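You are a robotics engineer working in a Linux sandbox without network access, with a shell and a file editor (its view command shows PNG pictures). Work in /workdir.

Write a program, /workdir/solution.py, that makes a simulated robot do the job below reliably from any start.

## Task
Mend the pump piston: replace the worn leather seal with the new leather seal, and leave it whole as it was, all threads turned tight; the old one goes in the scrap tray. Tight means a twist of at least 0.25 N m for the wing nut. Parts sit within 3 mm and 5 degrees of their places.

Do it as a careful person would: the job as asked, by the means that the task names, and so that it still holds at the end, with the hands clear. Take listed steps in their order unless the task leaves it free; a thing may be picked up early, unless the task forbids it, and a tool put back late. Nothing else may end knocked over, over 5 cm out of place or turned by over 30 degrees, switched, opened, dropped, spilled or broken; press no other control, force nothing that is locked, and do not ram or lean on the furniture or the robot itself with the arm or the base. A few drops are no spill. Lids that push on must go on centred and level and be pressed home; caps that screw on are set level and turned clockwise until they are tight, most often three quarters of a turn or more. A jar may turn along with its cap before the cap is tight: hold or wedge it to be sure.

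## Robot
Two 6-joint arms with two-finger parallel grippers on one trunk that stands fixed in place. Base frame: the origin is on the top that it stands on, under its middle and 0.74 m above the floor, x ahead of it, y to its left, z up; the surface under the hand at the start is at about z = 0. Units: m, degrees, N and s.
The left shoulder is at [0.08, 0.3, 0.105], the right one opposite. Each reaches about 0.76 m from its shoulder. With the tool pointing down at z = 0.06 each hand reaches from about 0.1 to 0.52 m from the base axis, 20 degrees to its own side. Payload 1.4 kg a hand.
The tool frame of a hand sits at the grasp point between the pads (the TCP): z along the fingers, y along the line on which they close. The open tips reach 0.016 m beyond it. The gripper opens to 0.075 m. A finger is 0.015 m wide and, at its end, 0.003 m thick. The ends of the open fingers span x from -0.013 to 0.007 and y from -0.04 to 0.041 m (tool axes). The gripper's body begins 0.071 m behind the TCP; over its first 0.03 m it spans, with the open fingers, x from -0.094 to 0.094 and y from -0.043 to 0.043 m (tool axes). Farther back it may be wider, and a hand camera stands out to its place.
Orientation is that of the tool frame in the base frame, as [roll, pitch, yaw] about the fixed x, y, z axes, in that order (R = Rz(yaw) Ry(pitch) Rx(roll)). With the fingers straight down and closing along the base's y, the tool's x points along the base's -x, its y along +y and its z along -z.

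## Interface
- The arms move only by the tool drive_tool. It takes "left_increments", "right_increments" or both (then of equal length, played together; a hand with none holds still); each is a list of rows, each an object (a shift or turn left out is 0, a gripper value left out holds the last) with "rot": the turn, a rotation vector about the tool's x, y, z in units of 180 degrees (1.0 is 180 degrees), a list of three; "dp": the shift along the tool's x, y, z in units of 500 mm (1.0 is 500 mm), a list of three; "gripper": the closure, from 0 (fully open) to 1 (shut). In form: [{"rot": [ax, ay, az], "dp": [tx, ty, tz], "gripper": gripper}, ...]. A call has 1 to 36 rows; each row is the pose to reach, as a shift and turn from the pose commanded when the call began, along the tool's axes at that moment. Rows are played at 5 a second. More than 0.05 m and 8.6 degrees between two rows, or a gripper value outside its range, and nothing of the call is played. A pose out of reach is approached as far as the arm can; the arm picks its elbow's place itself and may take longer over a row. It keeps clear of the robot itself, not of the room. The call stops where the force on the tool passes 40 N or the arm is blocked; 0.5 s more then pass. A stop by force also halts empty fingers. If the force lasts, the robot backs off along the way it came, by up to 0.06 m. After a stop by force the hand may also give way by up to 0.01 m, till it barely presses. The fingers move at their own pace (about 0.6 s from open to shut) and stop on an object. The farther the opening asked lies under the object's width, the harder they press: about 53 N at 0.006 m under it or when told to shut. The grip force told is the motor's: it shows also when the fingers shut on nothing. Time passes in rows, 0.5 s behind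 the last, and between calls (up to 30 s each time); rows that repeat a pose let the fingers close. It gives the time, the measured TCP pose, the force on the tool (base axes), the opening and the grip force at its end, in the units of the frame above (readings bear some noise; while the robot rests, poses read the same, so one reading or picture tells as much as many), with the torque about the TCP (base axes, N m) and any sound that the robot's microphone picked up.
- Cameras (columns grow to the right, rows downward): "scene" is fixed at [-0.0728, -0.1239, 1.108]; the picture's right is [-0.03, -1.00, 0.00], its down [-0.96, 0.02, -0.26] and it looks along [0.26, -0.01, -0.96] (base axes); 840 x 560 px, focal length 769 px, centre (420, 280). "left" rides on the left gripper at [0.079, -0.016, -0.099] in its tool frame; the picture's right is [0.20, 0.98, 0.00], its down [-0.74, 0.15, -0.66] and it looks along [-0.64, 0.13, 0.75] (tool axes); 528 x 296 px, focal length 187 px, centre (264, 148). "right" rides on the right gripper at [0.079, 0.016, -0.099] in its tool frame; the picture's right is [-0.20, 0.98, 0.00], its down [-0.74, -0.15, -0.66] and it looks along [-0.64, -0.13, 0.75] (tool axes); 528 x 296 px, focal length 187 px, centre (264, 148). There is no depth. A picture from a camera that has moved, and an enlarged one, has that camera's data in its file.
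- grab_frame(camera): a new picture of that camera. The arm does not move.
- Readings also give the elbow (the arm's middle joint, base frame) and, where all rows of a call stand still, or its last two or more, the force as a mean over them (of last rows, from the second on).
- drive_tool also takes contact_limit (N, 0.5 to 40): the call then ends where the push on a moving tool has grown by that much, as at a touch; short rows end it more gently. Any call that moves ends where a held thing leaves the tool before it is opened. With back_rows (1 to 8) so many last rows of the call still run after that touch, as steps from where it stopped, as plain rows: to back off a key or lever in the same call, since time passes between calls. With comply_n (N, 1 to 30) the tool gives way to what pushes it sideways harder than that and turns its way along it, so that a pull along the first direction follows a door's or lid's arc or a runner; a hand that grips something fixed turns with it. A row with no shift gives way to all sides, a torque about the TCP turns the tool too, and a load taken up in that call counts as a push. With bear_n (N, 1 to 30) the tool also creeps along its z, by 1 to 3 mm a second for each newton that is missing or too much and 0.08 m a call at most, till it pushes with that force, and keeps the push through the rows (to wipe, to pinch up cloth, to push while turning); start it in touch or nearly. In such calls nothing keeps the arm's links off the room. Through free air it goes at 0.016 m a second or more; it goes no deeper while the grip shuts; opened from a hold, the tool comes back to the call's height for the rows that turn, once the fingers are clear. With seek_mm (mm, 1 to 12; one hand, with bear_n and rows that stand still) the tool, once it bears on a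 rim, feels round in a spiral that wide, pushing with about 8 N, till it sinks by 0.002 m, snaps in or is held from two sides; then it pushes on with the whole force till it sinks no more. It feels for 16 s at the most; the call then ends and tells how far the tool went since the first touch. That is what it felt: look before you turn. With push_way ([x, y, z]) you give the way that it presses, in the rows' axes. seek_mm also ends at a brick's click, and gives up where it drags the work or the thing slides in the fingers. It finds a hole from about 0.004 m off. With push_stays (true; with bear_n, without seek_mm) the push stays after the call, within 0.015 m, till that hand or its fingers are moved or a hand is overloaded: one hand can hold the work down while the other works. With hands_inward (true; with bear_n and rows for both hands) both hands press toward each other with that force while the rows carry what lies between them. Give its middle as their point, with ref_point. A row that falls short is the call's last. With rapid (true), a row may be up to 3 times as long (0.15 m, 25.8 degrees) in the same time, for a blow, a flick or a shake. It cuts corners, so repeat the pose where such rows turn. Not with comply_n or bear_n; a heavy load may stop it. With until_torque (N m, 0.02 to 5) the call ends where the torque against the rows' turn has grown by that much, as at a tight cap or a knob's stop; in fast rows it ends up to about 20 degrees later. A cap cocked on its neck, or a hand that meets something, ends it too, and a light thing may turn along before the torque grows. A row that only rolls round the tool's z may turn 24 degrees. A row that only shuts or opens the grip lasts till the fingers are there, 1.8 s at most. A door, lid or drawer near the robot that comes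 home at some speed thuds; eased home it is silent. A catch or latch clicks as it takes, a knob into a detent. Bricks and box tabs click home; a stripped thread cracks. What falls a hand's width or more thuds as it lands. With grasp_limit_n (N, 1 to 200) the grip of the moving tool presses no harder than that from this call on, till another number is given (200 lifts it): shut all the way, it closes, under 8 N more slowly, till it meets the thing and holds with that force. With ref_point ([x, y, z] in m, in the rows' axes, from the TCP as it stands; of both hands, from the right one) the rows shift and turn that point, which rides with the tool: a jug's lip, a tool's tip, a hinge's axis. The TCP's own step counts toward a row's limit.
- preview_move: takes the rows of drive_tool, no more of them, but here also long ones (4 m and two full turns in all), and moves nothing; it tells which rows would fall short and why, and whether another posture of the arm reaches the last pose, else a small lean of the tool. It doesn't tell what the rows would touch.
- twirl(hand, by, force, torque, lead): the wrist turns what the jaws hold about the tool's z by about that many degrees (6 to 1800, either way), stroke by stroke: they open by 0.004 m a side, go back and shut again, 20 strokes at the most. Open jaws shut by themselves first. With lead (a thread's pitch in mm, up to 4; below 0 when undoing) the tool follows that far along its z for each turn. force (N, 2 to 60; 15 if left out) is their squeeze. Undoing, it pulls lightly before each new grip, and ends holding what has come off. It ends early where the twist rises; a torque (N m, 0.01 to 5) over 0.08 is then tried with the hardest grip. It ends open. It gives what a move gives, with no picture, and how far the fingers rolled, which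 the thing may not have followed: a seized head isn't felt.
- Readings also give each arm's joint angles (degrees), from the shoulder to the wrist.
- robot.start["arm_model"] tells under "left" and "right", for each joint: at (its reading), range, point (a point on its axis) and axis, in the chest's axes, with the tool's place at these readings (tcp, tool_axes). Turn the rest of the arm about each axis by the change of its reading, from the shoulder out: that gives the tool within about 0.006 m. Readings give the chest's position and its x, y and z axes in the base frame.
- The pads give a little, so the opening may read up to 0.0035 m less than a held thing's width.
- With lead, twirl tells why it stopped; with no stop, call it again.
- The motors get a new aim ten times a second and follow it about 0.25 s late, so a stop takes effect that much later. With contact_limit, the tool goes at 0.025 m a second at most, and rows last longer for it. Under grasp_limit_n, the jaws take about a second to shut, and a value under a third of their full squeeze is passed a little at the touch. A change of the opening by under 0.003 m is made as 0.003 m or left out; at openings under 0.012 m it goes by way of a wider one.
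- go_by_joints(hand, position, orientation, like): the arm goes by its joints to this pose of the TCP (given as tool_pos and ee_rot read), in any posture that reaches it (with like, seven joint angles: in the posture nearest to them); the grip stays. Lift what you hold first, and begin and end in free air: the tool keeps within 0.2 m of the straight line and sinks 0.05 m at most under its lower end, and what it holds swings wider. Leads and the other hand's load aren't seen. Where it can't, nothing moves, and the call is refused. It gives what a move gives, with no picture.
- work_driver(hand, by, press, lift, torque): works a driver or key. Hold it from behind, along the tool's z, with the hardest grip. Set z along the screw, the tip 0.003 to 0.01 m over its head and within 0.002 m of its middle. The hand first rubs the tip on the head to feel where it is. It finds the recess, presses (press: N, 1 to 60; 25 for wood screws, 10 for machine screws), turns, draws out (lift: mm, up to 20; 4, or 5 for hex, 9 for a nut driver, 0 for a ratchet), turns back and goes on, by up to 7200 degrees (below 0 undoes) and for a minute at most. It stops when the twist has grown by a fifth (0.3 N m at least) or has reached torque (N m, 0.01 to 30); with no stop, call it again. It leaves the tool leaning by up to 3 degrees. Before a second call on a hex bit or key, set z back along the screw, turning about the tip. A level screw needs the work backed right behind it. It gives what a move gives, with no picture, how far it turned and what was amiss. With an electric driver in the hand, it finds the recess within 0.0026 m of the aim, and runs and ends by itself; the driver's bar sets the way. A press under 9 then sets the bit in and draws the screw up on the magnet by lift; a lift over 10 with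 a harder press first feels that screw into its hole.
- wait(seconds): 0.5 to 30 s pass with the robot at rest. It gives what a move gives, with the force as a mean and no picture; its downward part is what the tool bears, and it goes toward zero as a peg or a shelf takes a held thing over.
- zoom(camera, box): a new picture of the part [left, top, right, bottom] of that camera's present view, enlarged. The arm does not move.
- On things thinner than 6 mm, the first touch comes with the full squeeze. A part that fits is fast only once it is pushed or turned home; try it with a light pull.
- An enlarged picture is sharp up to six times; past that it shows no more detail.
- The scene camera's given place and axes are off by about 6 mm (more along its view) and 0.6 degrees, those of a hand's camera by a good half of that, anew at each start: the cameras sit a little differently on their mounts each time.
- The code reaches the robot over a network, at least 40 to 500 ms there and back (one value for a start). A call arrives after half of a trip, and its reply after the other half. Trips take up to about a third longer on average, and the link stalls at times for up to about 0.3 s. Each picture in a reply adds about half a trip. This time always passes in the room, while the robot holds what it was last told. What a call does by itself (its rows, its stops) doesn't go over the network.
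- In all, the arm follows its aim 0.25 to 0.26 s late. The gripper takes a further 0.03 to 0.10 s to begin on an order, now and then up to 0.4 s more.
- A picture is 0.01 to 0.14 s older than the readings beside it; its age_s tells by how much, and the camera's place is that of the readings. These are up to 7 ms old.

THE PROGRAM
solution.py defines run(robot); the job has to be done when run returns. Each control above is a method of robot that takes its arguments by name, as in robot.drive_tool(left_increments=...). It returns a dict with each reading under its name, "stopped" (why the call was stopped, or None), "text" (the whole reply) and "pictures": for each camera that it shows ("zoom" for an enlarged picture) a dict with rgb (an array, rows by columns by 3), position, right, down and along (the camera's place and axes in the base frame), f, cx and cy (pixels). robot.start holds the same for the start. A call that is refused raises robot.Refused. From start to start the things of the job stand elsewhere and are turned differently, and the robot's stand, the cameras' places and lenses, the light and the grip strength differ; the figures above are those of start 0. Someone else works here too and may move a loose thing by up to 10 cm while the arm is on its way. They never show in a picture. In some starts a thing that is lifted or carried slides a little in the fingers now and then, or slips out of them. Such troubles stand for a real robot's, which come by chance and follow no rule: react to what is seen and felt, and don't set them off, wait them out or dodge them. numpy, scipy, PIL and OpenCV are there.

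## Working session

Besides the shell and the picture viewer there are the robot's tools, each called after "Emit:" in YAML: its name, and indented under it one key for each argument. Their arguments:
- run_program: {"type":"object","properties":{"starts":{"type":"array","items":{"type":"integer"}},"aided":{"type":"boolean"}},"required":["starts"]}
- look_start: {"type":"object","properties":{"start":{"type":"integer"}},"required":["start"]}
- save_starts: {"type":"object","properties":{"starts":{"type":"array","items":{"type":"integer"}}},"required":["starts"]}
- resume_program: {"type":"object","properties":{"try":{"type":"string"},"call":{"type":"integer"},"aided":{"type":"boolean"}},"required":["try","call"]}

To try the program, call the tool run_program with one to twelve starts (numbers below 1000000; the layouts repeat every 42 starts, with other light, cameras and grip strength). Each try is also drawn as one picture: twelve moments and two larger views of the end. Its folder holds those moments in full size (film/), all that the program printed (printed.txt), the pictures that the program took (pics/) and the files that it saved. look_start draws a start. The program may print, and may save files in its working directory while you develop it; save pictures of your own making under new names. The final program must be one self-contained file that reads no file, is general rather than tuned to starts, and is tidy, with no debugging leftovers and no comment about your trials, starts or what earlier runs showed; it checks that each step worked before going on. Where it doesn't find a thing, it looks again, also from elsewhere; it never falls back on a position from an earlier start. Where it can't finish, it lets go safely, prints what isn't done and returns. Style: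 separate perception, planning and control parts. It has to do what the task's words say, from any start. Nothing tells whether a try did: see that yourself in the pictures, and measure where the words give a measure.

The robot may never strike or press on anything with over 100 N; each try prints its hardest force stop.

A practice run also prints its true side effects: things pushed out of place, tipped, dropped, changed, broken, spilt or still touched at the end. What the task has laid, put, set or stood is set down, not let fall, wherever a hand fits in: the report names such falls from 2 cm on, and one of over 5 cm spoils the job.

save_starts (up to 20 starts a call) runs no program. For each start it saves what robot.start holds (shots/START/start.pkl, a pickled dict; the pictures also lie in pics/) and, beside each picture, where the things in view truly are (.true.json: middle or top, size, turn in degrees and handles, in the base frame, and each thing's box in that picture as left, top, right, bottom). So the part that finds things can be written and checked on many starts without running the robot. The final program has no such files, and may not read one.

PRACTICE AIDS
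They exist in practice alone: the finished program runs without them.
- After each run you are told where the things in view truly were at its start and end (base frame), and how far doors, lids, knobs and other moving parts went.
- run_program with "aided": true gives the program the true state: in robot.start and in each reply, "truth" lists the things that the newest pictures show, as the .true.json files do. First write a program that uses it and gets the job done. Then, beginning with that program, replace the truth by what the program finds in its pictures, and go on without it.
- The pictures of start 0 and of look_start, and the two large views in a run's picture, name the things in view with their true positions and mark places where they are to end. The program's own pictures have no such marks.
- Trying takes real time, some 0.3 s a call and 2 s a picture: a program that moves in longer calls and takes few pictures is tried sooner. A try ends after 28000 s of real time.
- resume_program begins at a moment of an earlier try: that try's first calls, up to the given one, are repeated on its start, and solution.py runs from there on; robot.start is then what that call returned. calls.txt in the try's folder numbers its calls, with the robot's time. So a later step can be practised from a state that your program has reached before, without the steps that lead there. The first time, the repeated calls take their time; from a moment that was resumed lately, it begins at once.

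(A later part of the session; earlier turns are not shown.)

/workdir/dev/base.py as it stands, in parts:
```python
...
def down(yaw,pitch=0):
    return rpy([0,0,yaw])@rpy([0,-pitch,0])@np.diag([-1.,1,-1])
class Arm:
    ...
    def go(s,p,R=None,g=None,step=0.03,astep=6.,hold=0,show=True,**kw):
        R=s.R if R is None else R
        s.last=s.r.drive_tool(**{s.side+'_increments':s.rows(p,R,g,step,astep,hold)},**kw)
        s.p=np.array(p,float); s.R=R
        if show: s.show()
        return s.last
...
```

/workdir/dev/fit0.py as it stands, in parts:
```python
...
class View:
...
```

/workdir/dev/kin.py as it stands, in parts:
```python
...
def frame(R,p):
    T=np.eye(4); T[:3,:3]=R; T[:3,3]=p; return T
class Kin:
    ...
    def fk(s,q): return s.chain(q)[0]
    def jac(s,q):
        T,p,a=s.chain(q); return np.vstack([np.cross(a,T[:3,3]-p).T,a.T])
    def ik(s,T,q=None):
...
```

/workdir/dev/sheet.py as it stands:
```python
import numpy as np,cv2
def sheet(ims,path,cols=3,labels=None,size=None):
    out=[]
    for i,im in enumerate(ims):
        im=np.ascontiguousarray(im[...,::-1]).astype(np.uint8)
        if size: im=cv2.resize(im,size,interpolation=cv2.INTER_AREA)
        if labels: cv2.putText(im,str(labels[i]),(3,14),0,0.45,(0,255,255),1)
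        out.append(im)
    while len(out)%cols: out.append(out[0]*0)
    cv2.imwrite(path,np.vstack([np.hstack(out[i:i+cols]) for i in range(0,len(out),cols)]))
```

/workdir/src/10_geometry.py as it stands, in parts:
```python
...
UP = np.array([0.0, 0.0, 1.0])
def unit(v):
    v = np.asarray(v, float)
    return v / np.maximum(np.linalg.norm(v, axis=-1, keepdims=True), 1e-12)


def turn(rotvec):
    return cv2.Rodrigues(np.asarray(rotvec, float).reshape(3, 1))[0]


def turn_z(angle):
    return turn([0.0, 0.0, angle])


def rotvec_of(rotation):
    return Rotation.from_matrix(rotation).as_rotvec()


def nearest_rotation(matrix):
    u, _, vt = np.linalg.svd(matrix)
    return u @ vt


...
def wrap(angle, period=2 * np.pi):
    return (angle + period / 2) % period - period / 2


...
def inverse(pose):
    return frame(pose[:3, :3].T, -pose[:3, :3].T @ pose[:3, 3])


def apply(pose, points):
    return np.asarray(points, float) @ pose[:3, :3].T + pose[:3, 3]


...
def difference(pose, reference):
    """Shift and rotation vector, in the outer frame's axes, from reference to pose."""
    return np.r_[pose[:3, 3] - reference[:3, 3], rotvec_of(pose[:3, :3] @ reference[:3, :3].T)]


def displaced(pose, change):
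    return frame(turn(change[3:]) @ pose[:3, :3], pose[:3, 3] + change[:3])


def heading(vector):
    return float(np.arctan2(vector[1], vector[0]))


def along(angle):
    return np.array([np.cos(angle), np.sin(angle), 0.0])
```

```bash
cd /workdir; cat > dev/cal2.py <<'E'
import sys; sys.path.insert(0,'/workdir/dev')
exec(open('/workdir/dev/fit0.py').read())
import pickle
from kin import Kin
from scipy.optimize import least_squares
np.set_printoptions(precision=2,suppress=True,linewidth=170)
D=pickle.load(open('dev/calib1.pkl','rb'))
for s in (10,8,20):
    E=[d for d in D if d[0]==s]; side=E[0][1]; K=Kin(E[0][2],side)
    tool=lambda rd:frame(Rotation.from_euler('xyz',rd[side+'_ee_rot'],degrees=True).as_matrix(),rd[side+'_tool_pos'])
    M=[inverse(tool(d[3]))@d[4] for d in E]; dm=np.array([difference(m,M[0]) for m in M]); M0=displaced(M[0],dm.mean(0))
    print(s,side,'mount',M0[:3,3]*1e3,'sd',dm.std(0)[:3]*1e3,np.degrees(dm.std(0)[3:])); print((M0[:3,:3].T*1000).round(1).tolist())
    Q=[K.ik(d[4]@inverse(M0),np.radians(np.array(d[3][side+'_joint angles'])[K.J])) for d in E]
    dq=np.array([np.degrees(q)-np.array(d[3][side+'_joint angles'])[K.J] for q,d in zip(Q,E)]); print('ik-read',dq.mean(0),dq.std(0))
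    def res(x): return np.array([difference(d[5],K.fk(q+x[:6])@displaced(M0,x[6:12])) for q,d in zip(Q,E)])
    sol=least_squares(lambda x:np.r_[(res(x)/np.r_[[.0005]*3,[.003]*3]).ravel(),x/np.r_[[.04]*6,[.003]*3,[.006]*3]],np.zeros(12))
    print('off',np.degrees(sol.x[:6]),'mount',sol.x[6:9]*1e3,np.degrees(sol.x[9:])); r=res(sol.x)
    print('rms',r.std(0)[:3]*1e3,np.degrees(r.std(0)[3:]))
    Mt=displaced(M0,sol.x[6:12])
    for q,d in zip(Q,E):
        qt=K.ik(d[5]@inverse(Mt),q); J=K.jac(q); tau=J.T@np.r_[d[3][side+'_force'],d[3][side+'_ft_torque']]
        print('   dq',np.degrees(qt-q-sol.x[:6]),'tau',tau)
E
python3 dev/cal2.py
```

```text
10 left mount [ 79.14 -16.15 -99.79] sd [0.17 0.33 0.12] [0.04 0.06 0.03]
[[203.8, 979.0, -0.1], [-737.8, 153.5, -657.4], [-643.6, 134.0, 753.6]]
ik-read [-0.02 -0.12  0.15 -0.08  0.03 -0.  ] [0.03 0.04 0.07 0.04 0.05 0.05]
off [ 1.62 -0.36  1.99 -2.55  1.69  1.08] mount [-2.36  1.76 -4.22] [ 0.11  0.   -0.07]
rms [0.69 0.62 0.85] [0.2  0.16 0.21]
   dq [-0.06 -0.18  0.05 -0.01 -0.22  0.25] tau [-0.48 -0.43 -1.55 -1.15  0.1   0.03]
   dq [ 0.06  0.14 -0.01  0.05 -0.04 -0.18] tau [ 0.13 -0.99 -2.49 -1.84 -0.3   0.24]
   dq [ 0.14 -0.11 -0.21  0.2   0.23 -0.14] tau [-0.02 -0.72 -2.44 -1.52 -0.09  0.19]
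   dq [-0.05 -0.01 -0.02 -0.01  0.15  0.34] tau [-0.61  1.38  3.12  1.96  0.02  0.47]
   dq [-0.    0.13 -0.17  0.18 -0.17 -0.11] tau [-0.08 -0.41 -1.85 -1.41 -0.12  0.1 ]
   dq [-0.22  0.22 -0.21  0.17 -0.03 -0.16] tau [-0.13  0.99  2.61  1.86 -0.06 -0.02]
   dq [-0.21 -0.11  0.37 -0.41  0.03 -0.08] tau [ 0.37  1.31  2.58  1.63  0.18 -0.11]
   dq [ 0.08  0.21 -0.   -0.08 -0.05 -0.13] tau [-0.18 -0.23 -1.36 -1.31  0.01 -0.  ]
   dq [-0.02 -0.41  0.17 -0.25 -0.17  0.18] tau [0.13 1.07 2.59 1.49 0.06 0.04]
   dq [-0.01 -0.21 -0.07  0.14 -0.27 -0.15] tau [-0.13 -0.61 -1.96 -1.14 -0.17  0.17]
   dq [ 0.08  0.17 -0.17  0.22  0.13  0.17] tau [-0.78  0.82  2.33  1.75  0.09  0.34]
   dq [ 0.13 -0.09  0.   -0.07  0.2  -0.02] tau [-0.14 -0.47 -1.94 -1.21 -0.12  0.21]
   dq [ 0.12  0.35 -0.08 -0.12  0.23  0.19] tau [ 0.07  0.66  2.09  1.53  0.05 -0.14]
8 right mount [ 76.15  15.8  -95.95] sd [0.13 0.18 0.2 ] [0.05 0.11 0.03]
[[-202.1, 979.4, -1.4], [-738.9, -153.4, -656.1], [-642.8, -131.6, 754.7]]
ik-read [-0.02  0.01  0.01 -0.01 -0.07 -0.01] [0.04 0.04 0.05 0.05 0.05 0.04]
off [ 1.09  1.48 -1.64  2.53  2.33 -2.31] mount [ 7.89  4.69 -4.65] [-0.19  0.28 -0.15]
rms [0.63 1.11 1.28] [0.14 0.08 0.18]
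   dq [-0.53 -0.19  0.73 -0.52 -0.19 -0.2 ] tau [-0.2  -0.64 -1.97 -1.27  0.23 -0.13]
   dq [ 0.02  0.11  0.12 -0.33 -0.1  -0.1 ] tau [ 0.37  0.77  1.96  0.89 -0.06 -0.22]
   dq [ 0.13  0.17 -0.58  0.34  0.13 -0.03] tau [ 0.21  0.81  2.5   1.65  0.27 -0.37]
   dq [-0.03 -0.06  0.23 -0.06  0.18 -0.23] tau [ 0.26  0.32  0.23  0.   -0.04 -0.01]
   dq [ 0.01  0.02 -0.14  0.09 -0.2  -0.16] tau [ 0.38 -0.68 -0.79 -0.22 -0.17 -0.06]
   dq [ 0.18  0.27 -0.32  0.2   0.08  0.12] tau [ 0.46  0.81  0.77 -0.02 -0.37  0.11]
   dq [-0.39 -0.02  0.16 -0.05  0.15 -0.25] tau [-0.28 -0.57 -1.71 -0.9   0.43 -0.23]
   dq [ 0.13  0.04  0.17 -0.17  0.24 -0.05] tau [-0.3  -0.57 -2.25 -1.44  0.05  0.17]
   dq [-0.47  0.31 -0.82  0.57 -0.12 -0.16] tau [-0.14  1.12  2.76  1.7  -0.1  -0.1 ]
   dq [ 0.21  0.25 -0.65  0.5  -0.03  0.27] tau [ 0.44 -0.29 -1.86 -1.46  0.05 -0.13]
   dq [ 0.3  -0.04 -0.1   0.07  0.19  0.13] tau [ 0.71  0.59  2.02  1.49 -0.04 -0.3 ]
   dq [ 0.33 -0.04  0.08 -0.08  0.08  0.55] tau [ 0.17 -0.61 -2.01 -1.13 -0.05  0.14]
20 left mount [ 78.81 -16.53 -99.49] sd [0.4  0.79 0.18] [0.04 0.02 0.07]
[[203.3, 979.1, -0.5], [-738.4, 153.0, -656.8], [-643.0, 133.9, 754.1]]
ik-read [ 0.01  0.1  -0.09 -0.02 -0.02  0.02] [0.03 0.1  0.17 0.05 0.04 0.08]
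off [-0.66 -0.15  1.25  0.3  -0.28  1.88] mount [ 0.24  0.01 -2.95] [ 0.17 -0.01 -0.04]
rms [0.59 0.41 0.52] [0.12 0.16 0.22]
   dq [-0.28 -0.08 -0.04 -0.04 -0.01 -0.12] tau [-0.41 -0.52 -1.41 -1.    0.06  0.04]
   dq [ 0.16 -0.03  0.15 -0.08 -0.14 -0.14] tau [-0.1  -1.05 -2.92 -2.28 -0.27  0.32]
   dq [-0.03  0.13 -0.29  0.1   0.06 -0.29] tau [ 0.63 -0.94 -2.2  -1.1  -0.38  0.13]
   dq [-0.1  -0.03  0.    0.03  0.12  0.17] tau [-0.85  1.26  3.07  1.93  0.19  0.47]
   dq [ 0.09  0.12 -0.14 -0.05 -0.16 -0.19] tau [ 0.41 -0.6  -2.37 -1.8  -0.45  0.27]
   dq [-0.16 -0.02  0.04 -0.02 -0.22 -0.01] tau [-0.13  1.12  2.77  1.93 -0.03 -0.07]
   dq [-0.    0.04  0.09 -0.12  0.3   0.2 ] tau [ 0.55  1.52  3.02  2.04  0.19 -0.15]
   dq [-0.05  0.01  0.19 -0.14 -0.15 -0.05] tau [ 0.1   1.11  0.79 -0.14 -0.06 -0.07]
   dq [ 0.11  0.05 -0.21 -0.01  0.18  0.08] tau [0.22 0.91 2.39 1.39 0.06 0.07]
   dq [ 0.01  0.11 -0.23  0.04 -0.19 -0.22] tau [-0.02 -0.5  -1.82 -1.14 -0.26  0.14]
   dq [-0.13 -0.01 -0.05  0.11 -0.3   0.18] tau [-0.7   0.89  2.55  1.93  0.03  0.36]
   dq [ 0.04  0.16 -0.23  0.19  0.25 -0.16] tau [ 0.1  -0.49 -2.11 -1.44 -0.23  0.25]
   dq [ 0.02 -0.23  0.47 -0.16 -0.    0.23] tau [ 0.15  1.22  2.93  2.11  0.08 -0.18]
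```

```bash
cd /workdir; cat > dev/e4.py <<'E'
def gbj(a,p,R):
    a.last=a.r.go_by_joints(hand=a.side,position=[float(x) for x in p],orientation=list(Rot.from_matrix(R).as_euler('xyz',degrees=True))); a.p=np.array(p,float); a.R=R
def run(robot):
    log=[]
    for side,sg in(('left',1),('right',-1)):
        a=Arm(robot,side)
        gbj(a,[0.2,sg*0.4,0.14],down(sg*35))
        for g in (0,0.2,0.35,0.55,0.7,1.0):
            a.go(a.p,g=g,hold=3)
            for box in ([179,75,349,170],[104,60,424,240]):
                r=robot.zoom(camera=side,box=box)
                log.append((side,{k:v for k,v in a.last.items() if k not in('pictures','truth','text')},r['pictures']['zoom']))
    pickle.dump((log,{k:v for k,v in robot.start.items() if k!='pictures'}),open('log.pkl','wb'))
E
cat dev/base.py dev/kin.py dev/e4.py > solution.py
```

```text
(no output)
```

Emit:
run_program:
  starts: [10,8]

```text
start 10: the program ran to its end; ended at 24 s after 38 calls; force stops 0; side effects: none; picture: runs/008_start10/film.png
truly, at the start (base frame, m): piston body middle [0.31, 0.07, 0.059], turned -90.0 degrees; new leather seal middle [0.335, 0.187, 0.009], turned 5.0 degrees; follower middle [0.31, 0.07, 0.089], turned -90.0 degrees; spacer middle [0.31, 0.07, 0.108], turned -90.0 degrees; wing nut middle [0.31, 0.07, 0.126], turned -90.0 degrees; worn leather seal middle [0.31, 0.07, 0.081], turned -90.0 degrees; scrap tray top [0.34, -0.2, 0.004], turned -90.0 degrees; scrap tray middle [0.34, -0.2, 0.015], turned -90.0 degrees; pump barrel middle [0.64, -0.43, 0.108], turned -90.0 degrees; leaflet middle [0.591, 0.039, 0.133], turned -109.0 degrees; tallow tin middle [0.68, 0.49, 0.023], turned -80.0 degrees; bench oiler middle [0.67, 0.61, 0.086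], turned -60.0 degrees
truly, at the end (base frame, m): piston body middle [0.31, 0.07, 0.059], turned -90.0 degrees; new leather seal middle [0.335, 0.187, 0.009], turned 5.0 degrees; follower middle [0.31, 0.07, 0.089], turned -90.0 degrees; spacer middle [0.31, 0.07, 0.108], turned -90.0 degrees; wing nut middle [0.31, 0.07, 0.126], turned -90.0 degrees; worn leather seal middle [0.31, 0.07, 0.081], turned -90.0 degrees; scrap tray top [0.34, -0.2, 0.004], turned -90.0 degrees; scrap tray middle [0.34, -0.2, 0.015], turned -90.0 degrees; pump barrel middle [0.64, -0.43, 0.108], turned -90.0 degrees
 t2.7 cmd [0.2  0.4  0.14] e [4.9 2.3 2.6] [ 0.5 -0.7  0.7] F [2.2, 1.2, 2.5] T [0.01, -0.05, 0.06] g 0.075 0.1  
 t4.5 cmd [0.2  0.4  0.14] e [4.8 2.2 2.5] [ 0.5 -0.7  0.8] F [3.6, 0.7, 3.5] T [0.03, -0.02, 0.05] g 0.06 0.1  
 t6.3 cmd [0.2  0.4  0.14] e [4.6 1.8 2.3] [ 0.5 -0.7  0.6] F [2.1, 0.0, 2.5] T [0.01, -0.03, 0.11] g 0.049 0.1  
 t8.2 cmd [0.2  0.4  0.14] e [4.5 1.9 2.2] [ 0.5 -0.7  0.7] F [3.2, 1.4, 3.7] T [0.03, -0.02, 0.09] g 0.034 0.0  
 t10.0 cmd [0.2  0.4  0.14] e [4.3 1.9 2. ] [ 0.5 -0.7  0.7] F [3.3, 0.9, 3.0] T [0.04, 0.0, 0.03] g 0.023 0.0  
 t11.9 cmd [0.2  0.4  0.14] e [4.2 1.8 1.9] [ 0.5 -0.7  0.7] F [3.6, 1.1, 2.9] T [0.03, -0.01, 0.06] g 0.0 44.0  
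 t14.7 cmd [ 0.2  -0.4   0.14] e [0.2 0.4 3. ] [0.2 0.1 0.1] F [1.9, 0.3, 2.7] T [0.06, 0.05, -0.04] g 0.075 0.1  
 t16.5 cmd [ 0.2  -0.4   0.14] e [0.2 0.7 2.9] [0.2 0.1 0.1] F [0.6, 0.1, 2.1] T [0.06, 0.09, 0.0] g 0.06 0.1  
 t18.2 cmd [ 0.2  -0.4   0.14] e [0.  0.5 2.8] [ 0.2  0.1 -0. ] F [0.4, 0.6, 2.5] T [0.06, 0.04, 0.01] g 0.049 0.1  
 t20.0 cmd [ 0.2  -0.4   0.14] e [-0.3  0.5  2.7] [ 0.3  0.2 -0. ] F [0.6, 0.9, 2.7] T [0.02, 0.09, -0.02] g 0.034 0.1  
 t21.9 cmd [ 0.2  -0.4   0.14] e [-0.4  0.5  2.6] [ 0.3  0.2 -0. ] F [1.9, 0.4, 3.0] T [0.02, 0.04, -0.01] g 0.023 0.1  
 t23.8 cmd [ 0.2  -0.4   0.14] e [-0.3  0.8  2.5] [0.2 0.2 0.1] F [1.6, -1.2, 3.4] T [0.09, 0.06, -0.03] g 0.0 44.0

start 8: the program ran to its end; ended at 33 s after 38 calls; force stops 0; side effects: none; picture: runs/008_start8/film.png
truly, at the start (base frame, m): piston body middle [0.31, -0.18, 0.059], turned -90.0 degrees; new leather seal middle [0.489, 0.059, 0.009], turned 88.0 degrees; follower middle [0.31, -0.18, 0.089], turned -90.0 degrees; spacer middle [0.31, -0.18, 0.108], turned -90.0 degrees; wing nut middle [0.31, -0.18, 0.126], turned -90.0 degrees; worn leather seal middle [0.31, -0.18, 0.081], turned -90.0 degrees; scrap tray top [0.34, -0.45, 0.004], turned -90.0 degrees; leaflet middle [0.606, -0.292, 0.133], turned -94.0 degrees; scrap tray middle [0.34, -0.45, 0.015], turned -90.0 degrees; bench oiler middle [0.67, 0.36, 0.086], turned -60.0 degrees; tallow tin middle [0.68, 0.24, 0.023], turned -80.0 degrees
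truly, at the end (base frame, m): piston body middle [0.31, -0.18, 0.059], turned -90.0 degrees; new leather seal middle [0.489, 0.059, 0.009], turned 88.0 degrees; worn leather seal middle [0.31, -0.18, 0.081], turned -90.0 degrees; scrap tray top [0.34, -0.45, 0.004], turned -90.0 degrees; scrap tray middle [0.34, -0.45, 0.015], turned -90.0 degrees; guest cup middle [0.261, 0.781, 0.042], turned -135.0 degrees; leaflet middle [0.606, -0.292, 0.133], turned -94.0 degrees
 t2.9 cmd [0.2  0.4  0.14] e [4.  1.6 1.8] [ 0.5 -0.7  0.6] F [3.1, 0.6, 2.5] T [0.01, -0.01, 0.09] g 0.0751 0.1  
 t5.4 cmd [0.2  0.4  0.14] e [3.9 1.3 1.7] [ 0.5 -0.7  0.6] F [2.5, 0.7, 2.3] T [0.02, 0.0, 0.06] g 0.0599 0.0  
 t8.0 cmd [0.2  0.4  0.14] e [3.8 1.1 1.5] [ 0.4 -0.6  0.6] F [2.7, 1.1, 2.4] T [-0.04, -0.06, 0.07] g 0.0488 0.0  
 t10.5 cmd [0.2  0.4  0.14] e [3.7 1.  1.4] [ 0.4 -0.6  0.5] F [2.6, 1.8, 3.0] T [0.02, -0.03, 0.02] g 0.034 0.1  
 t12.9 cmd [0.2  0.4  0.14] e [3.4 1.1 1.3] [ 0.4 -0.4  0.6] F [2.1, 0.9, 0.9] T [0.02, -0.04, 0.09] g 0.0229 0.0  
 t15.5 cmd [0.2  0.4  0.14] e [3.2 1.2 1.3] [ 0.4 -0.4  0.6] F [0.9, -1.0, 0.3] T [-0.03, -0.04, 0.11] g 0.0 44.3  
 t19.3 cmd [ 0.2  -0.4   0.14] e [1.6 1.3 2.6] [0.3 0.  0.3] F [3.7, -0.6, 3.4] T [0.07, 0.02, -0.01] g 0.0751 0.0  
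 t21.8 cmd [ 0.2  -0.4   0.14] e [1.4 1.4 2.4] [0.3 0.  0.2] F [2.6, -0.9, 1.8] T [0.06, 0.01, 0.02] g 0.0599 0.0  
 t24.4 cmd [ 0.2  -0.4   0.14] e [1.2 1.3 2.3] [0.3 0.1 0.2] F [1.4, -0.3, 1.9] T [0.04, 0.05, -0.06] g 0.0488 0.0  
 t27.0 cmd [ 0.2  -0.4   0.14] e [1.1 1.3 2.2] [0.3 0.1 0.2] F [1.7, -0.4, 0.9] T [0.08, 0.03, 0.02] g 0.034 0.0  
 t29.5 cmd [ 0.2  -0.4   0.14] e [1.  1.3 2. ] [0.4 0.1 0.2] F [2.7, 0.1, 2.7] T [0.05, 0.06, -0.07] g 0.0229 0.0  
 t32.0 cmd [ 0.2  -0.4   0.14] e [0.8 1.3 1.9] [0.3 0.1 0.1] F [0.7, 0.3, 1.4] T [0.06, 0.01, -0.03] g 0.0 44.6
```

```bash
cd /workdir; python3 - <<'E'
import pickle,sys
sys.path.insert(0,'dev')
from sheet import *
log,st=pickle.load(open(f'runs/008_start10/log.pkl','rb'))
sheet([cv2.resize(np.clip((log[i][2]['rgb']/255.)**0.6*300,0,255).astype(np.uint8),None,fx=1.5,fy=1.5,interpolation=cv2.INTER_CUBIC) for i in (0,1,8,10)],'view/a.png',2)
E
```

```text
(no output)
```

View /workdir/view/a.png

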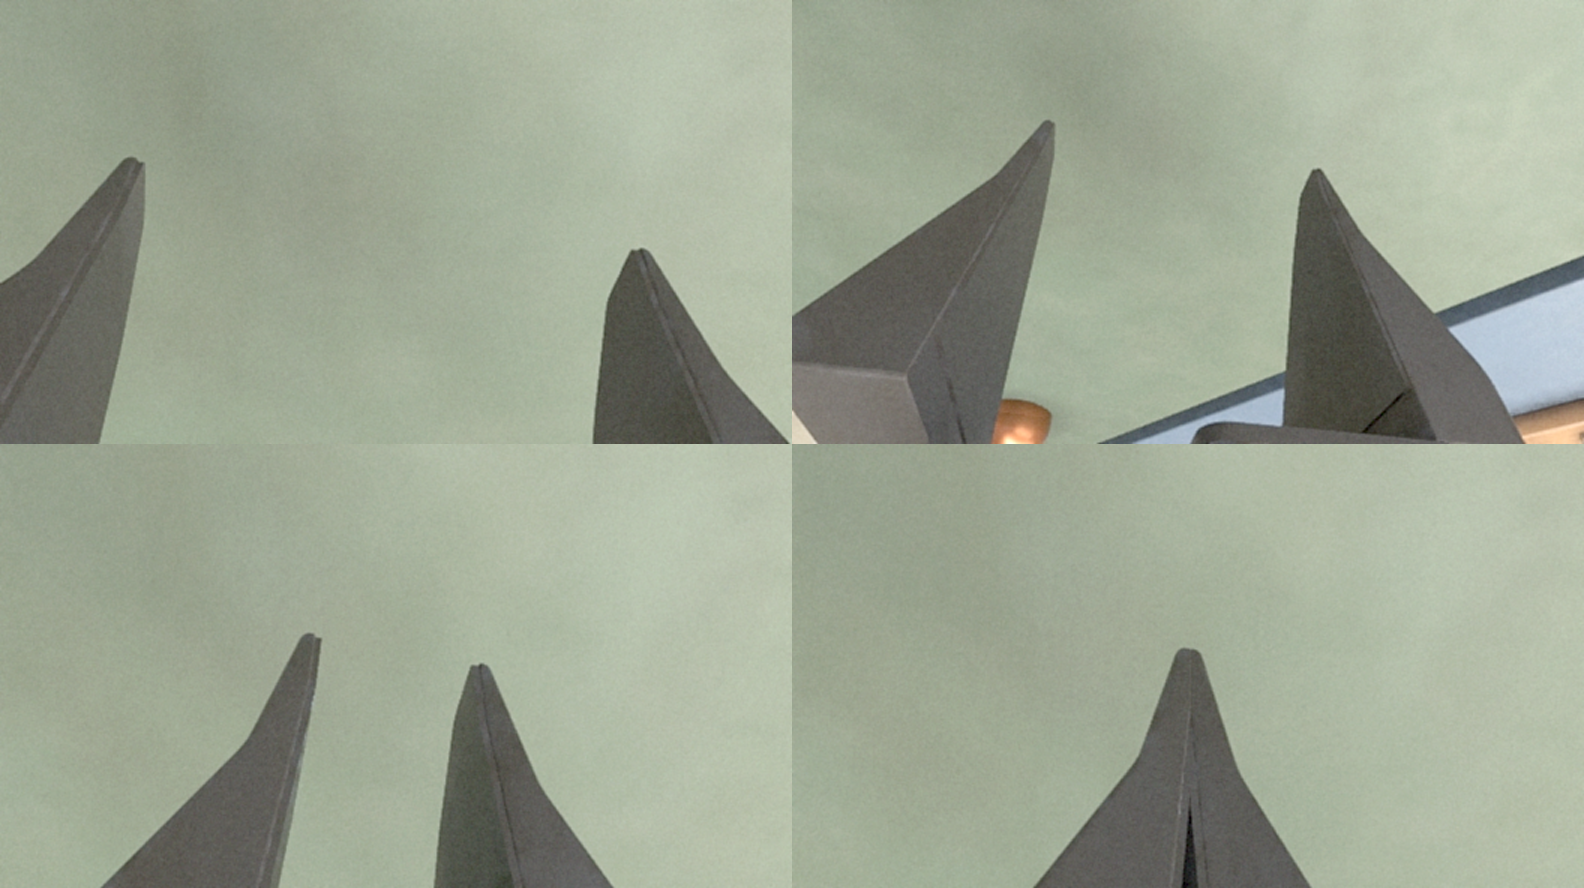

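```bash
cd /workdir; cat > dev/tips.py <<'E'
import sys; sys.path.insert(0,'/workdir/dev')
exec(open('/workdir/dev/fit0.py').read())
import pickle
np.set_printoptions(precision=2,suppress=True,linewidth=170)
for s in (10,8):
  log,st=pickle.load(open(f'runs/008_start{s}/log.pkl','rb'))
  for side in('left','right'):
    rows=[]
    for sd,rd,pic in log:
        if sd!=side or pic['f']<500: continue
        tool=frame(Rotation.from_euler('xyz',rd[side+'_ee_rot'],degrees=True).as_matrix(),rd[side+'_tool_pos'])
        v=View(pic); M=inverse(tool)@v.pose; gap=rd[side+'_finger_gap']
        if gap<0.01: continue
        im=cv2.resize(v.img,None,fx=3,fy=3,interpolation=cv2.INTER_CUBIC); g=im[...,1]; bg=np.median(g[:150]); fg=np.percentile(g[-200:],5)
        m=g<(bg+fg)/2; n,lab,stt,_=cv2.connectedComponentsWithStats(m.astype(np.uint8)); big=np.argsort(-stt[1:,4])[:2]+1
        tips=[]
        for b in big:
            y,x=np.nonzero(lab==b); d=np.c_[((np.c_[x,y]+0.5)/3-v.c)/v.f,np.ones(len(x))]@M[:3,:3].T
            ang=np.arctan2(-d[:,0],d[:,2]); a0=np.sort(ang)[8]; k=ang<a0+0.005
            tips.append((np.mean(d[k,1]/np.hypot(d[k,0],d[k,2])),a0))
        tips.sort(); rows.append((gap,tips[0][0],tips[1][0],np.degrees(tips[0][1]),np.degrees(tips[1][1])))
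    r=np.array(rows); k,c=np.polyfit(r[:,0],r[:,2]-r[:,1],1); a=np.radians(r[:,3:].mean())
    print(s,side,'read mount',M[:3,3]*1e3,'range %.2f extra %.2f'%(1e3/k,c/k*1e3),'tip-cam',np.array([-np.sin(a),(r[:,1]+r[:,2]).mean()/2,np.cos(a)])*1e3/k,'ang',r[:,3],r[:,4],'mid',(r[:,1]+r[:,2])/2/k*1e3)
E
python3 dev/tips.py
```

```text
10 left read mount [ 78.93 -15.8  -99.61] range 132.13 extra 3.25 tip-cam [-69.47  14.7  112.4 ] ang [31.69 31.68 31.69 31.71 31.71] [31.73 31.74 31.74 31.75 31.72] mid [14.8  14.69 14.71 14.62 14.65]
10 right read mount [ 79.07  16.29 -99.29] range 142.04 extra 3.28 tip-cam [-76.86 -13.9  119.45] ang [32.69 32.66 32.66 32.75 32.71] [32.89 32.82 32.79 32.85 32.81] mid [-13.93 -13.88 -13.84 -13.86 -13.97]Traceback (most recent call last):
  File "/workdir/dev/tips.py", line 21, in <module>
    tips.sort(); rows.append((gap,tips[0][0],tips[1][0],np.degrees(tips[0][1]),np.degrees(tips[1][1])))
                                             ~~~~^^^
IndexError: list index out of range
```

```bash
cd /workdir; cat > dev/cal3.py <<'E'
import sys; sys.path.insert(0,'/workdir/dev')
exec(open('/workdir/dev/fit0.py').read())
import pickle
from kin import Kin
np.set_printoptions(precision=2,suppress=True,linewidth=170)
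for s in (10,8,20):
    log,st,side=pickle.load(open(f'runs/007_start{s}/log.pkl','rb')); K=Kin(st,side); prev=None; E=[];S=[];Fs=[]
    for tag,rd,pic,cp,cR in log:
        if tag!='full': continue
        qr=np.radians(np.array(rd[side+'_joint angles'])[K.J]); qc=K.ik(frame(cR,cp),qr)
        q=K.ik(frame(Rotation.from_euler('xyz',rd[side+'_ee_rot'],degrees=True).as_matrix(),rd[side+'_tool_pos']),qr)
        if prev is not None: E.append(np.degrees(qc-q)); S.append(np.degrees(q-prev)); Fs.append(K.jac(q).T@np.r_[rd[side+'_force'],rd[side+'_ft_torque']])
        prev=q
    E,S,Fs=np.array(E),np.array(S),np.array(Fs)
    for j in range(6):
        p,m=S[:,j]>2,S[:,j]<-2
        print(s,'J',j+1,'+: %.2f sd %.2f  -: %.2f sd %.2f'%(E[p,j].mean(),E[p,j].std(),E[m,j].mean(),E[m,j].std()),'tau~e',np.linalg.lstsq(np.c_[np.radians(E),np.ones(len(E))],Fs[:,j],rcond=None)[0].round(1))
E
python3 dev/cal3.py
```

```text
10 J 1 +: 0.11 sd 0.22  -: -0.14 sd 0.15 tau~e [-31.8  -5.4  -4.7   1.2   0.3  -1.5  -0.1]
10 J 2 +: 0.92 sd 0.17  -: -1.08 sd 0.31 tau~e [ -3.9  21.9 -30.9  -1.4   6.3   3.6   0.2]
10 J 3 +: 0.89 sd 0.17  -: -1.21 sd 0.20 tau~e [ -3.9  58.8 -79.5  -3.7  14.9   4.9   0.1]
10 J 4 +: 1.21 sd 0.14  -: -1.27 sd 0.15 tau~e [-14.2  59.3 -39.9  -6.3  10.3   3.5   0.1]
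10 J 5 +: 0.95 sd 0.09  -: -0.91 sd 0.12 tau~e [19.9  1.5  3.1  1.9 -4.6 -2.  -0. ]
10 J 6 +: 0.84 sd 0.09  -: -0.91 sd 0.09 tau~e [-10.1   0.7  -2.7  -2.2  -0.6   0.7   0.1]
8 J 1 +: 0.30 sd 0.13  -: -0.27 sd 0.13 tau~e [-48.   -5.1  -1.8   0.3   1.7  -3.    0.1]
8 J 2 +: 0.73 sd 0.14  -: -0.75 sd 0.18 tau~e [  1.2  -1.7 -38.3   1.4  -0.5  -1.1   0.1]
8 J 3 +: 0.79 sd 0.14  -: -1.19 sd 0.07 tau~e [ -6.2  47.8 -81.9  -2.8   1.   -1.1   0.1]
8 J 4 +: 0.98 sd 0.10  -: -1.02 sd 0.13 tau~e [ -1.3  47.7 -42.4  -7.5  -0.5  -0.7   0.1]
8 J 5 +: 1.08 sd 0.08  -: -1.02 sd 0.07 tau~e [27.1  3.7  2.   0.8 -5.8  3.4  0. ]
8 J 6 +: 0.88 sd 0.09  -: -0.79 sd 0.11 tau~e [-0.8 -0.7 -0.7 -1.8  0.4 -4.3 -0.1]
20 J 1 +: 0.30 sd 0.22  -: -0.28 sd 0.18 tau~e [-37.5  -9.   -8.4   0.1  -1.2  -2.9  -0.1]
20 J 2 +: 1.00 sd 0.20  -: -1.10 sd 0.27 tau~e [ 11.3   6.3 -41.1   3.   -1.5   7.2   0.1]
20 J 3 +: 0.84 sd 0.09  -: -1.30 sd 0.16 tau~e [ 15.8  60.7 -69.9   0.8  -2.9  10.5   0.1]
20 J 4 +: 1.33 sd 0.15  -: -1.25 sd 0.13 tau~e [ -2.1  60.7 -35.4  -4.3  -0.9   5.4   0.1]
20 J 5 +: 1.14 sd 0.13  -: -1.11 sd 0.09 tau~e [26.2 -1.8 -0.2  2.2 -3.8 -1.6 -0.1]
20 J 6 +: 0.82 sd 0.13  -: -0.84 sd 0.12 tau~e [-10.3   7.2   3.9  -1.   -1.    1.8   0.1]
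```

```bash
cd /workdir; cat > src/00_head.py <<'E'
"""Mend the pump piston: swap the worn leather seal for the new one."""

from dataclasses import dataclass, field

import cv2
import numpy as np
from scipy.optimize import least_squares
from scipy.spatial.transform import Rotation

E
cat > src/20_kinematics.py <<'E'
class Chain:
    """Forward and inverse kinematics of one arm, in the terms of its readings."""

    JOINTS = [0, 1, 3, 4, 5, 6]

    def __init__(self, start, side):
        model = start["arm_model"][side]
        chest = np.array(start["chest position"])
        self.rest = np.radians(model["at"])[self.JOINTS]
        self.limits = np.radians(model["range"])[self.JOINTS]
        self.points = np.array(model["point"])[self.JOINTS] + chest
        self.axes = unit(np.array(model["axis"])[self.JOINTS])
        self.tool = frame(nearest_rotation(np.array(model["tool_axes"]).T), model["tcp"] + chest)
        self.base = self.points[0]
        out = unit(np.cross(self.axes[1], UP))
        self.wrist_length = (self.tool[:3, 3] - self.points[4]) @ self.tool[:3, 2]
        wrist = self.tool[:3, 3] - self.wrist_length * self.tool[:3, 2]
        corners = [complex((p - self.base) @ out, p[2]) for p in (*self.points[1:4], wrist)]
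        self.shoulder = corners[0]
        self.links = np.diff(corners)
        self.heading = heading(out)

    def walk(self, joints):
        """The tool's pose, and each joint's point and axis."""
        rotation, shift = np.eye(3), np.zeros(3)
        points, axes = [], []
        for point, axis, change in zip(self.points, self.axes, joints - self.rest):
            points.append(rotation @ point + shift)
            axes.append(rotation @ axis)
            rotation = rotation @ turn(axis * change)
            shift = points[-1] - rotation @ point
        return frame(rotation, shift) @ self.tool, np.array(points), np.array(axes)

    def pose(self, joints):
        return self.walk(joints)[0]

    def jacobian(self, joints):
        pose, points, axes = self.walk(joints)
        return np.vstack([np.cross(axes, pose[:3, 3] - points).T, axes.T])

    def joints(self, pose):
        """The elbow-up joint angles for a pose, or None where the links are too short."""
        pointing = pose[:3, 2]
        wrist = pose[:3, 3] - self.wrist_length * pointing
        bearing = heading(wrist - self.base)
        out = along(bearing)
        hand = complex(pointing @ out, pointing[2])
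        upper, fore, drop = np.abs(self.links)
        span = complex((wrist - self.base) @ out, wrist[2]) - drop * hand / abs(hand) - self.shoulder
        cosine = (upper ** 2 + abs(span) ** 2 - fore ** 2) / (2 * upper * abs(span))
        if abs(cosine) > 0.998:
            return None
        elbow = upper * span / abs(span) * np.exp(1j * np.arccos(cosine))
        pitches = np.angle(self.links / np.array([elbow, span - elbow, hand]))
        change = np.zeros(6)
        change[0] = wrap(bearing - self.heading) * np.sign(self.axes[0, 2])
        change[1:4] = np.diff(np.r_[0.0, pitches])
        left = (turn(self.axes[0] * change[0]) @ turn(self.axes[1] * pitches[2])).T
        left = left @ pose[:3, :3] @ self.tool[:3, :3].T
        lean, roll = self.axes[4], self.axes[5]
        change[4] = np.arctan2(np.cross(roll, left @ roll) @ lean, roll @ left @ roll)
        change[5] = rotvec_of(turn(-lean * change[4]) @ left) @ roll
        return self.rest + change

    def room(self, joints):
        """How far the joint that is nearest to an end of its range stays from it."""
        if joints is None:
            return -np.inf
        return float(min((joints - self.limits[:, 0]).min(), (self.limits[:, 1] - joints).min()))


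E
cat > dev/e5.py <<'E'
def pose_of(r,side): return frame(Rotation.from_euler('xyz',r[side+'_ee_rot'],degrees=True).as_matrix(),r[side+'_tool_pos'])
def run(robot):
    side='left'; K=Chain(robot.start,side)
    T=frame(turn_z(-0.7)@turn([0,-0.15,0])@np.diag([-1.,1,-1]),[0.3,0.25,0.14]); qc=K.joints(T)
    print(np.abs(difference(K.pose(qc),T)).max())
    r=robot.go_by_joints(hand=side,position=list(T[:3,3]),orientation=list(Rotation.from_matrix(T[:3,:3]).as_euler('xyz',degrees=True)))
    log=[]
    def go(qs,tag):
        nonlocal T,qc
        rows=[]
        for q in qs:
            N=K.pose(q); D=inverse(T)@N; rows.append({'dp':list(D[:3,3]/0.5),'rot':list(rotvec_of(D[:3,:3])/np.pi)})
        r=robot.drive_tool(**{side+'_increments':rows}); T=N; qc=q
        log.append((tag,np.array(qs),K.joints(pose_of(r,side)),np.radians(r[side+'_joint angles'])[K.JOINTS],r[side+'_force'],r[side+'_ft_torque'],r['clock']))
    go([qc],'init')
    for j in range(6):
        e=np.eye(6)[j]*np.radians(1)
        q0=qc.copy()
        go([qc+1.5*e,qc+3*e],('big',j))
        for i in range(10): go([qc+0.1*e],('ramp',j))
        go([qc-1.5*e],('back',j))
        for i in range(14): go([qc-0.1*e],('rampb',j))
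        go([log[-1][2]*np.eye(6)[j]+qc*(1-np.eye(6)[j])],('relax',j))
        for amp in (1.0,1.3,1.6,1.6,2.0,2.0,2.5,2.5,-1.0,-1.3,-1.6,-1.6,-2,-2,-2.5,-2.5):
            c=log[-1][2]*np.eye(6)[j]+qc*(1-np.eye(6)[j])
            go([c+amp*e*(0.4 if j==0 else 1),c],('pulse',j))
        go([(qc+q0)/2,q0],'home')
    import pickle; pickle.dump(log,open('log.pkl','wb'))
E
cat src/00_head.py src/10_geometry.py src/20_kinematics.py dev/e5.py > solution.py
```

```text
(no output)
```

Emit:
run_program:
  starts: [10]
  aided: true

```text
start 10: the program crashed; ended at 1 s after 2 calls; force stops 0; side effects: none; picture: runs/009_start10/film.png
truly, at the start (base frame, m): piston body middle [0.31, 0.07, 0.059], turned -90.0 degrees; new leather seal middle [0.335, 0.187, 0.009], turned 5.0 degrees; follower middle [0.31, 0.07, 0.089], turned -90.0 degrees; spacer middle [0.31, 0.07, 0.108], turned -90.0 degrees; wing nut middle [0.31, 0.07, 0.126], turned -90.0 degrees; worn leather seal middle [0.31, 0.07, 0.081], turned -90.0 degrees; scrap tray top [0.34, -0.2, 0.004], turned -90.0 degrees; scrap tray middle [0.34, -0.2, 0.015], turned -90.0 degrees; pump barrel middle [0.64, -0.43, 0.108], turned -90.0 degrees; leaflet middle [0.591, 0.039, 0.133], turned -109.0 degrees; tallow tin middle [0.68, 0.49, 0.023], turned -80.0 degrees; bench oiler middle [0.67, 0.61, 0.086], turned -60.0 degrees
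truly, at the end (base frame, m): piston body middle [0.31, 0.07, 0.059], turned -90.0 degrees; new leather seal middle [0.335, 0.187, 0.009], turned 5.0 degrees; follower middle [0.31, 0.07, 0.089], turned -90.0 degrees; spacer middle [0.31, 0.07, 0.108], turned -90.0 degrees; wing nut middle [0.31, 0.07, 0.126], turned -90.0 degrees; worn leather seal middle [0.31, 0.07, 0.081], turned -90.0 degrees; scrap tray top [0.34, -0.2, 0.004], turned -90.0 degrees; scrap tray middle [0.34, -0.2, 0.015], turned -90.0 degrees; pump barrel middle [0.64, -0.43, 0.108], turned -90.0 degrees; leaflet middle [0.591, 0.039, 0.133], turned -109.0 degrees
0.5196347540872144
Traceback (most recent call last):
  File "solution.py", line 178, in run
    go([qc],'init')
    ~~^^^^^^^^^^^^^
  File "solution.py", line 176, in go
    r=robot.drive_tool(**{side+'_increments':rows}); T=N; qc=q
Refused: row 1 steps farther than a row can; nothing moved
```

```bash
cd /workdir; python3 - <<'E'
import pickle,numpy as np
np.set_printoptions(precision=2,suppress=True,linewidth=200)
L=pickle.load(open('runs/009_start10/log.pkl','rb'))
for j in range(6):
    for kind in('big','ramp','rampb','pulse'):
        I=[i for i,l in enumerate(L) if l[0]==(kind,j)]
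        d=np.degrees([L[i][2][j]-L[i-1][2][j] for i in I]); e=np.degrees([L[i][1][-1][j]-L[i][2][j] for i in I])
        if kind=='pulse': print('J',j+1,kind,d)
        elif kind=='big': print('J',j+1,'big e',e)
        else: print('J',j+1,kind,'e',e)
I=[i for i,l in enumerate(L) if l[0][1]==5]
print('kp6',np.polyfit([L[i][1][-1][5]-L[i][2][5] for i in I],[L[i][5][2] for i in I],1))
print('ik - joint reading sd',np.degrees(np.std([l[2]-l[3] for l in L],axis=0)))
E
```

```text
Traceback (most recent call last):
  File "<stdin>", line 3, in <module>
FileNotFoundError: [Errno 2] No such file or directory: 'runs/009_start10/log.pkl'
```

```bash
cd /workdir; cat > dev/t.py <<'E'
for f in ('00_head','10_geometry','20_kinematics'): exec(open(f'src/{f}.py').read())
import pickle
st=pickle.load(open('shots/10/start.pkl','rb'))
for side in('left','right'):
    K=Chain(st,side); print(K.links,K.shoulder,K.wrist_length,K.axes)
    for d in np.eye(6)*0.3: print(np.round(K.joints(K.pose(K.rest+d))-K.rest,3))
E
python3 dev/t.py
```

```text
[ 0.11080648+0.2396j     0.25201239+0.0101j    -0.04377322-0.0740905j] (0.02000099957097268+0.105j) 0.16624249600180974 [[ 0.          0.         -1.        ]
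 [ 0.01020049  0.99994797  0.        ]
 [ 0.01020049  0.99994797  0.        ]
 [ 0.01020049  0.99994797  0.        ]
 [ 0.99994485 -0.01020046  0.00250011]
 [-0.0023      0.01980003  0.99980131]]
[ 0.303 -0.178  0.193 -0.551 -0.003  0.014]
[ 0.002  0.122  0.193 -0.551 -0.004  0.014]
[ 0.003 -0.165  0.426 -0.497 -0.004  0.014]
[ 0.003 -0.153  0.112 -0.195 -0.004  0.014]
[ 0.002 -0.178  0.194 -0.552  0.343 -0.157]
[ 0.04  -0.168  0.18  -0.549 -0.003  0.344]
[ 0.1141074 +0.2381j      0.25151559+0.0188j     -0.04467708-0.07353984j] (0.020000987852662883+0.105j) 0.16630359933221198 [[ 0.          0.          1.        ]
 [-0.01110043  0.99993839  0.        ]
 [-0.01110043  0.99993839  0.        ]
 [-0.01110043  0.99993839  0.        ]
 [-0.99988739 -0.01109986  0.01009987]
 [-0.0103004   0.02040079 -0.99973882]]
[ 0.302 -0.178  0.194 -0.552 -0.003  0.014]
[ 0.002  0.122  0.194 -0.552 -0.004  0.014]
[ 0.003 -0.163  0.424 -0.497 -0.004  0.015]
[ 0.003 -0.151  0.11  -0.194 -0.004  0.015]
[ 0.002 -0.178  0.195 -0.552  0.343 -0.156]
[ 0.04  -0.169  0.181 -0.549 -0.004  0.344]
```

```bash
cd /workdir; python3 - <<'E'
s=open('src/20_kinematics.py').read()
s=s.replace("""        self.wrist_length = (self.tool[:3, 3] - self.points[4]) @ self.tool[:3, 2]
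        wrist = self.tool[:3, 3] - self.wrist_length * self.tool[:3, 2]
""","""        wrist = self.points[5] + self.axes[5] * ((self.points[4] - self.points[5]) @ self.axes[5])
        self.wrist = apply(inverse(self.tool), wrist)
""").replace("wrist = pose[:3, 3] - self.wrist_length * pointing","wrist = apply(pose, self.wrist)")
open('src/20_kinematics.py','w').write(s)
E
sed -i 's/K.wrist_length,K.axes/K.wrist/' dev/t.py; python3 dev/t.py; cat src/00_head.py src/10_geometry.py src/20_kinematics.py dev/e5.py > solution.py
```

```text
[1.10806476e-01+0.2396j     2.52012391e-01+0.0101j
 2.18788581e-04-0.07399873j] (0.02000099957097268+0.105j) [-4.40004482e-02  3.63472959e-05 -1.66241855e-01]
[ 0.3    0.    -0.     0.001 -0.    -0.   ]
[-0.     0.3   -0.     0.001  0.    -0.   ]
[-0.   0.   0.3  0.   0.  -0. ]
[-0.   0.  -0.   0.3  0.  -0. ]
[-0.     0.    -0.     0.001  0.3    0.   ]
[-0.     0.    -0.     0.001 -0.     0.3  ]
[ 0.1141074 +0.2381j      0.25151559+0.0188j     -0.00073649-0.07400123j] (0.020000987852662883+0.105j) [-4.39506032e-02 -8.10331470e-08 -1.66302704e-01]
[ 0.3  0.  -0.   0.  -0.   0. ]
[ 0.   0.3 -0.   0.  -0.   0. ]
[ 0.   0.   0.3  0.  -0.   0. ]
[ 0.   0.  -0.   0.3 -0.   0. ]
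[ 0.   0.  -0.   0.   0.3  0. ]
[ 0.   0.  -0.   0.  -0.   0.3]
```

Emit:
run_program:
  starts: [10]
  aided: true

```text
start 10: the program ran to its end; ended at 234 s after 266 calls; force stops 0; side effects: none; picture: runs/010_start10/film.png
truly, at the start (base frame, m): piston body middle [0.31, 0.07, 0.059], turned -90.0 degrees; new leather seal middle [0.335, 0.187, 0.009], turned 5.0 degrees; follower middle [0.31, 0.07, 0.089], turned -90.0 degrees; spacer middle [0.31, 0.07, 0.108], turned -90.0 degrees; wing nut middle [0.31, 0.07, 0.126], turned -90.0 degrees; worn leather seal middle [0.31, 0.07, 0.081], turned -90.0 degrees; scrap tray top [0.34, -0.2, 0.004], turned -90.0 degrees; scrap tray middle [0.34, -0.2, 0.015], turned -90.0 degrees; pump barrel middle [0.64, -0.43, 0.108], turned -90.0 degrees; leaflet middle [0.591, 0.039, 0.133], turned -109.0 degrees; tallow tin middle [0.68, 0.49, 0.023], turned -80.0 degrees; bench oiler middle [0.67, 0.61, 0.086], turned -60.0 degrees
truly, at the end (base frame, m): piston body middle [0.31, 0.07, 0.059], turned -90.0 degrees; new leather seal middle [0.335, 0.187, 0.009], turned 5.0 degrees; follower middle [0.31, 0.07, 0.089], turned -90.0 degrees; spacer middle [0.31, 0.07, 0.108], turned -90.0 degrees; wing nut middle [0.31, 0.07, 0.126], turned -90.0 degrees; worn leather seal middle [0.31, 0.07, 0.081], turned -90.0 degrees; scrap tray top [0.34, -0.2, 0.004], turned -90.0 degrees; scrap tray middle [0.34, -0.2, 0.015], turned -90.0 degrees; pump barrel middle [0.64, -0.43, 0.108], turned -90.0 degrees; leaflet middle [0.591, 0.039, 0.133], turned -109.0 degrees
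0.0004483157477597387
```

```bash
cd /workdir; python3 - <<'E'
import pickle,numpy as np
np.set_printoptions(precision=2,suppress=True,linewidth=200)
L=pickle.load(open('runs/010_start10/log.pkl','rb'))
for j in range(6):
    for kind in('big','ramp','rampb','pulse'):
        I=[i for i,l in enumerate(L) if l[0]==(kind,j)]
        d=np.degrees([L[i][2][j]-L[i-1][2][j] for i in I]); e=np.degrees([L[i][1][-1][j]-L[i][2][j] for i in I])
        if kind=='pulse': print('J',j+1,kind,d)
        elif kind=='big': print('J',j+1,'big e',e)
        else: print('J',j+1,kind,'e',e)
I=[i for i,l in enumerate(L) if l[0][1]==5]
print('kp6',np.polyfit([L[i][1][-1][5]-L[i][2][5] for i in I],[L[i][5][2] for i in I],1))
print('ik - joint reading sd',np.degrees(np.std([l[2]-l[3] for l in L],axis=0)))
E
```

```text
J 1 big e [0.61]
J 1 ramp e [0.31 0.36 0.45 0.45 0.53 0.28 0.34 0.44 0.46 0.23]
J 1 rampb e [-0.66 -0.76 -0.55 -0.65 -0.7  -0.8  -0.7  -0.57 -0.46 -0.34 -0.42 -0.48 -0.58 -0.39]
J 1 pulse [ 0.08  0.05  0.04  0.02  0.    0.08  0.05  0.18  0.06  0.02 -0.2   0.1  -0.14  0.11 -0.11  0.01]
J 2 big e [0.88]
J 2 ramp e [0.98 1.09 1.19 0.86 0.96 1.06 1.19 1.29 0.93 1.03]
J 2 rampb e [-0.47 -0.57 -0.67 -0.75 -0.85 -0.95 -1.06 -1.13 -1.23 -1.33 -1.43 -1.08 -1.02 -1.08]
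J 2 pulse [ 0.01 -0.   -0.    0.1   0.23  0.16  0.74  0.76  0.06 -0.02  0.    0.   -0.02  0.02 -0.23 -0.06]
J 3 big e [0.93]
J 3 ramp e [1.05 0.84 0.92 0.98 1.07 0.88 0.97 0.99 0.79 0.69]
J 3 rampb e [-0.8  -0.94 -1.03 -1.14 -1.19 -1.23 -1.21 -1.09 -1.17 -1.22 -1.14 -1.15 -1.26 -1.12]
J 3 pulse [ 0.   -0.01 -0.02  0.    0.27  0.3   0.56  0.36 -0.02 -0.04 -0.02  0.04 -0.1  -0.03 -0.4  -0.4 ]
J 4 big e [1.35]
J 4 ramp e [1.3  1.3  1.33 0.89 0.97 1.04 1.12 1.27 1.05 1.08]
J 4 rampb e [-0.43 -0.54 -0.61 -0.68 -0.81 -0.91 -0.95 -1.11 -1.12 -1.15 -1.22 -1.32 -1.44 -1.42]
J 4 pulse [ 0.02 -0.05  0.03  0.02  0.15  0.09  0.33  0.13 -0.    0.03 -0.    0.02 -0.07  0.02 -0.07 -0.12]
J 5 big e [1.42]
J 5 ramp e [1.21 1.31 1.41 1.51 1.43 1.52 1.4  1.41 1.51 0.99]
J 5 rampb e [-0.48 -0.58 -0.54 -0.64 -0.74 -0.84 -0.9  -1.   -1.09 -0.8  -0.9  -1.   -0.91 -1.02]
J 5 pulse [ 0.09  0.01 -0.   -0.01 -0.05  0.24  0.23  0.23 -0.01 -0.05 -0.09 -0.13 -0.23 -0.23 -0.45 -0.53]
J 6 big e [1.26]
J 6 ramp e [1.02 1.06 1.07 1.17 0.95 1.05 1.15 0.96 0.95 1.05]
J 6 rampb e [-0.4  -0.51 -0.5  -0.6  -0.7  -0.8  -0.89 -0.99 -0.68 -0.66 -0.76 -0.86 -0.96 -1.06]
J 6 pulse [ 0.11  0.02  0.09  0.14  0.22  0.09  0.43  0.26  0.    0.06 -0.12 -0.14 -0.35 -0.27 -0.76 -0.67]
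kp6 [-4.37  0.02]
ik - joint reading sd [0.04 0.04 0.05 0.05 0.04 0.05]
```

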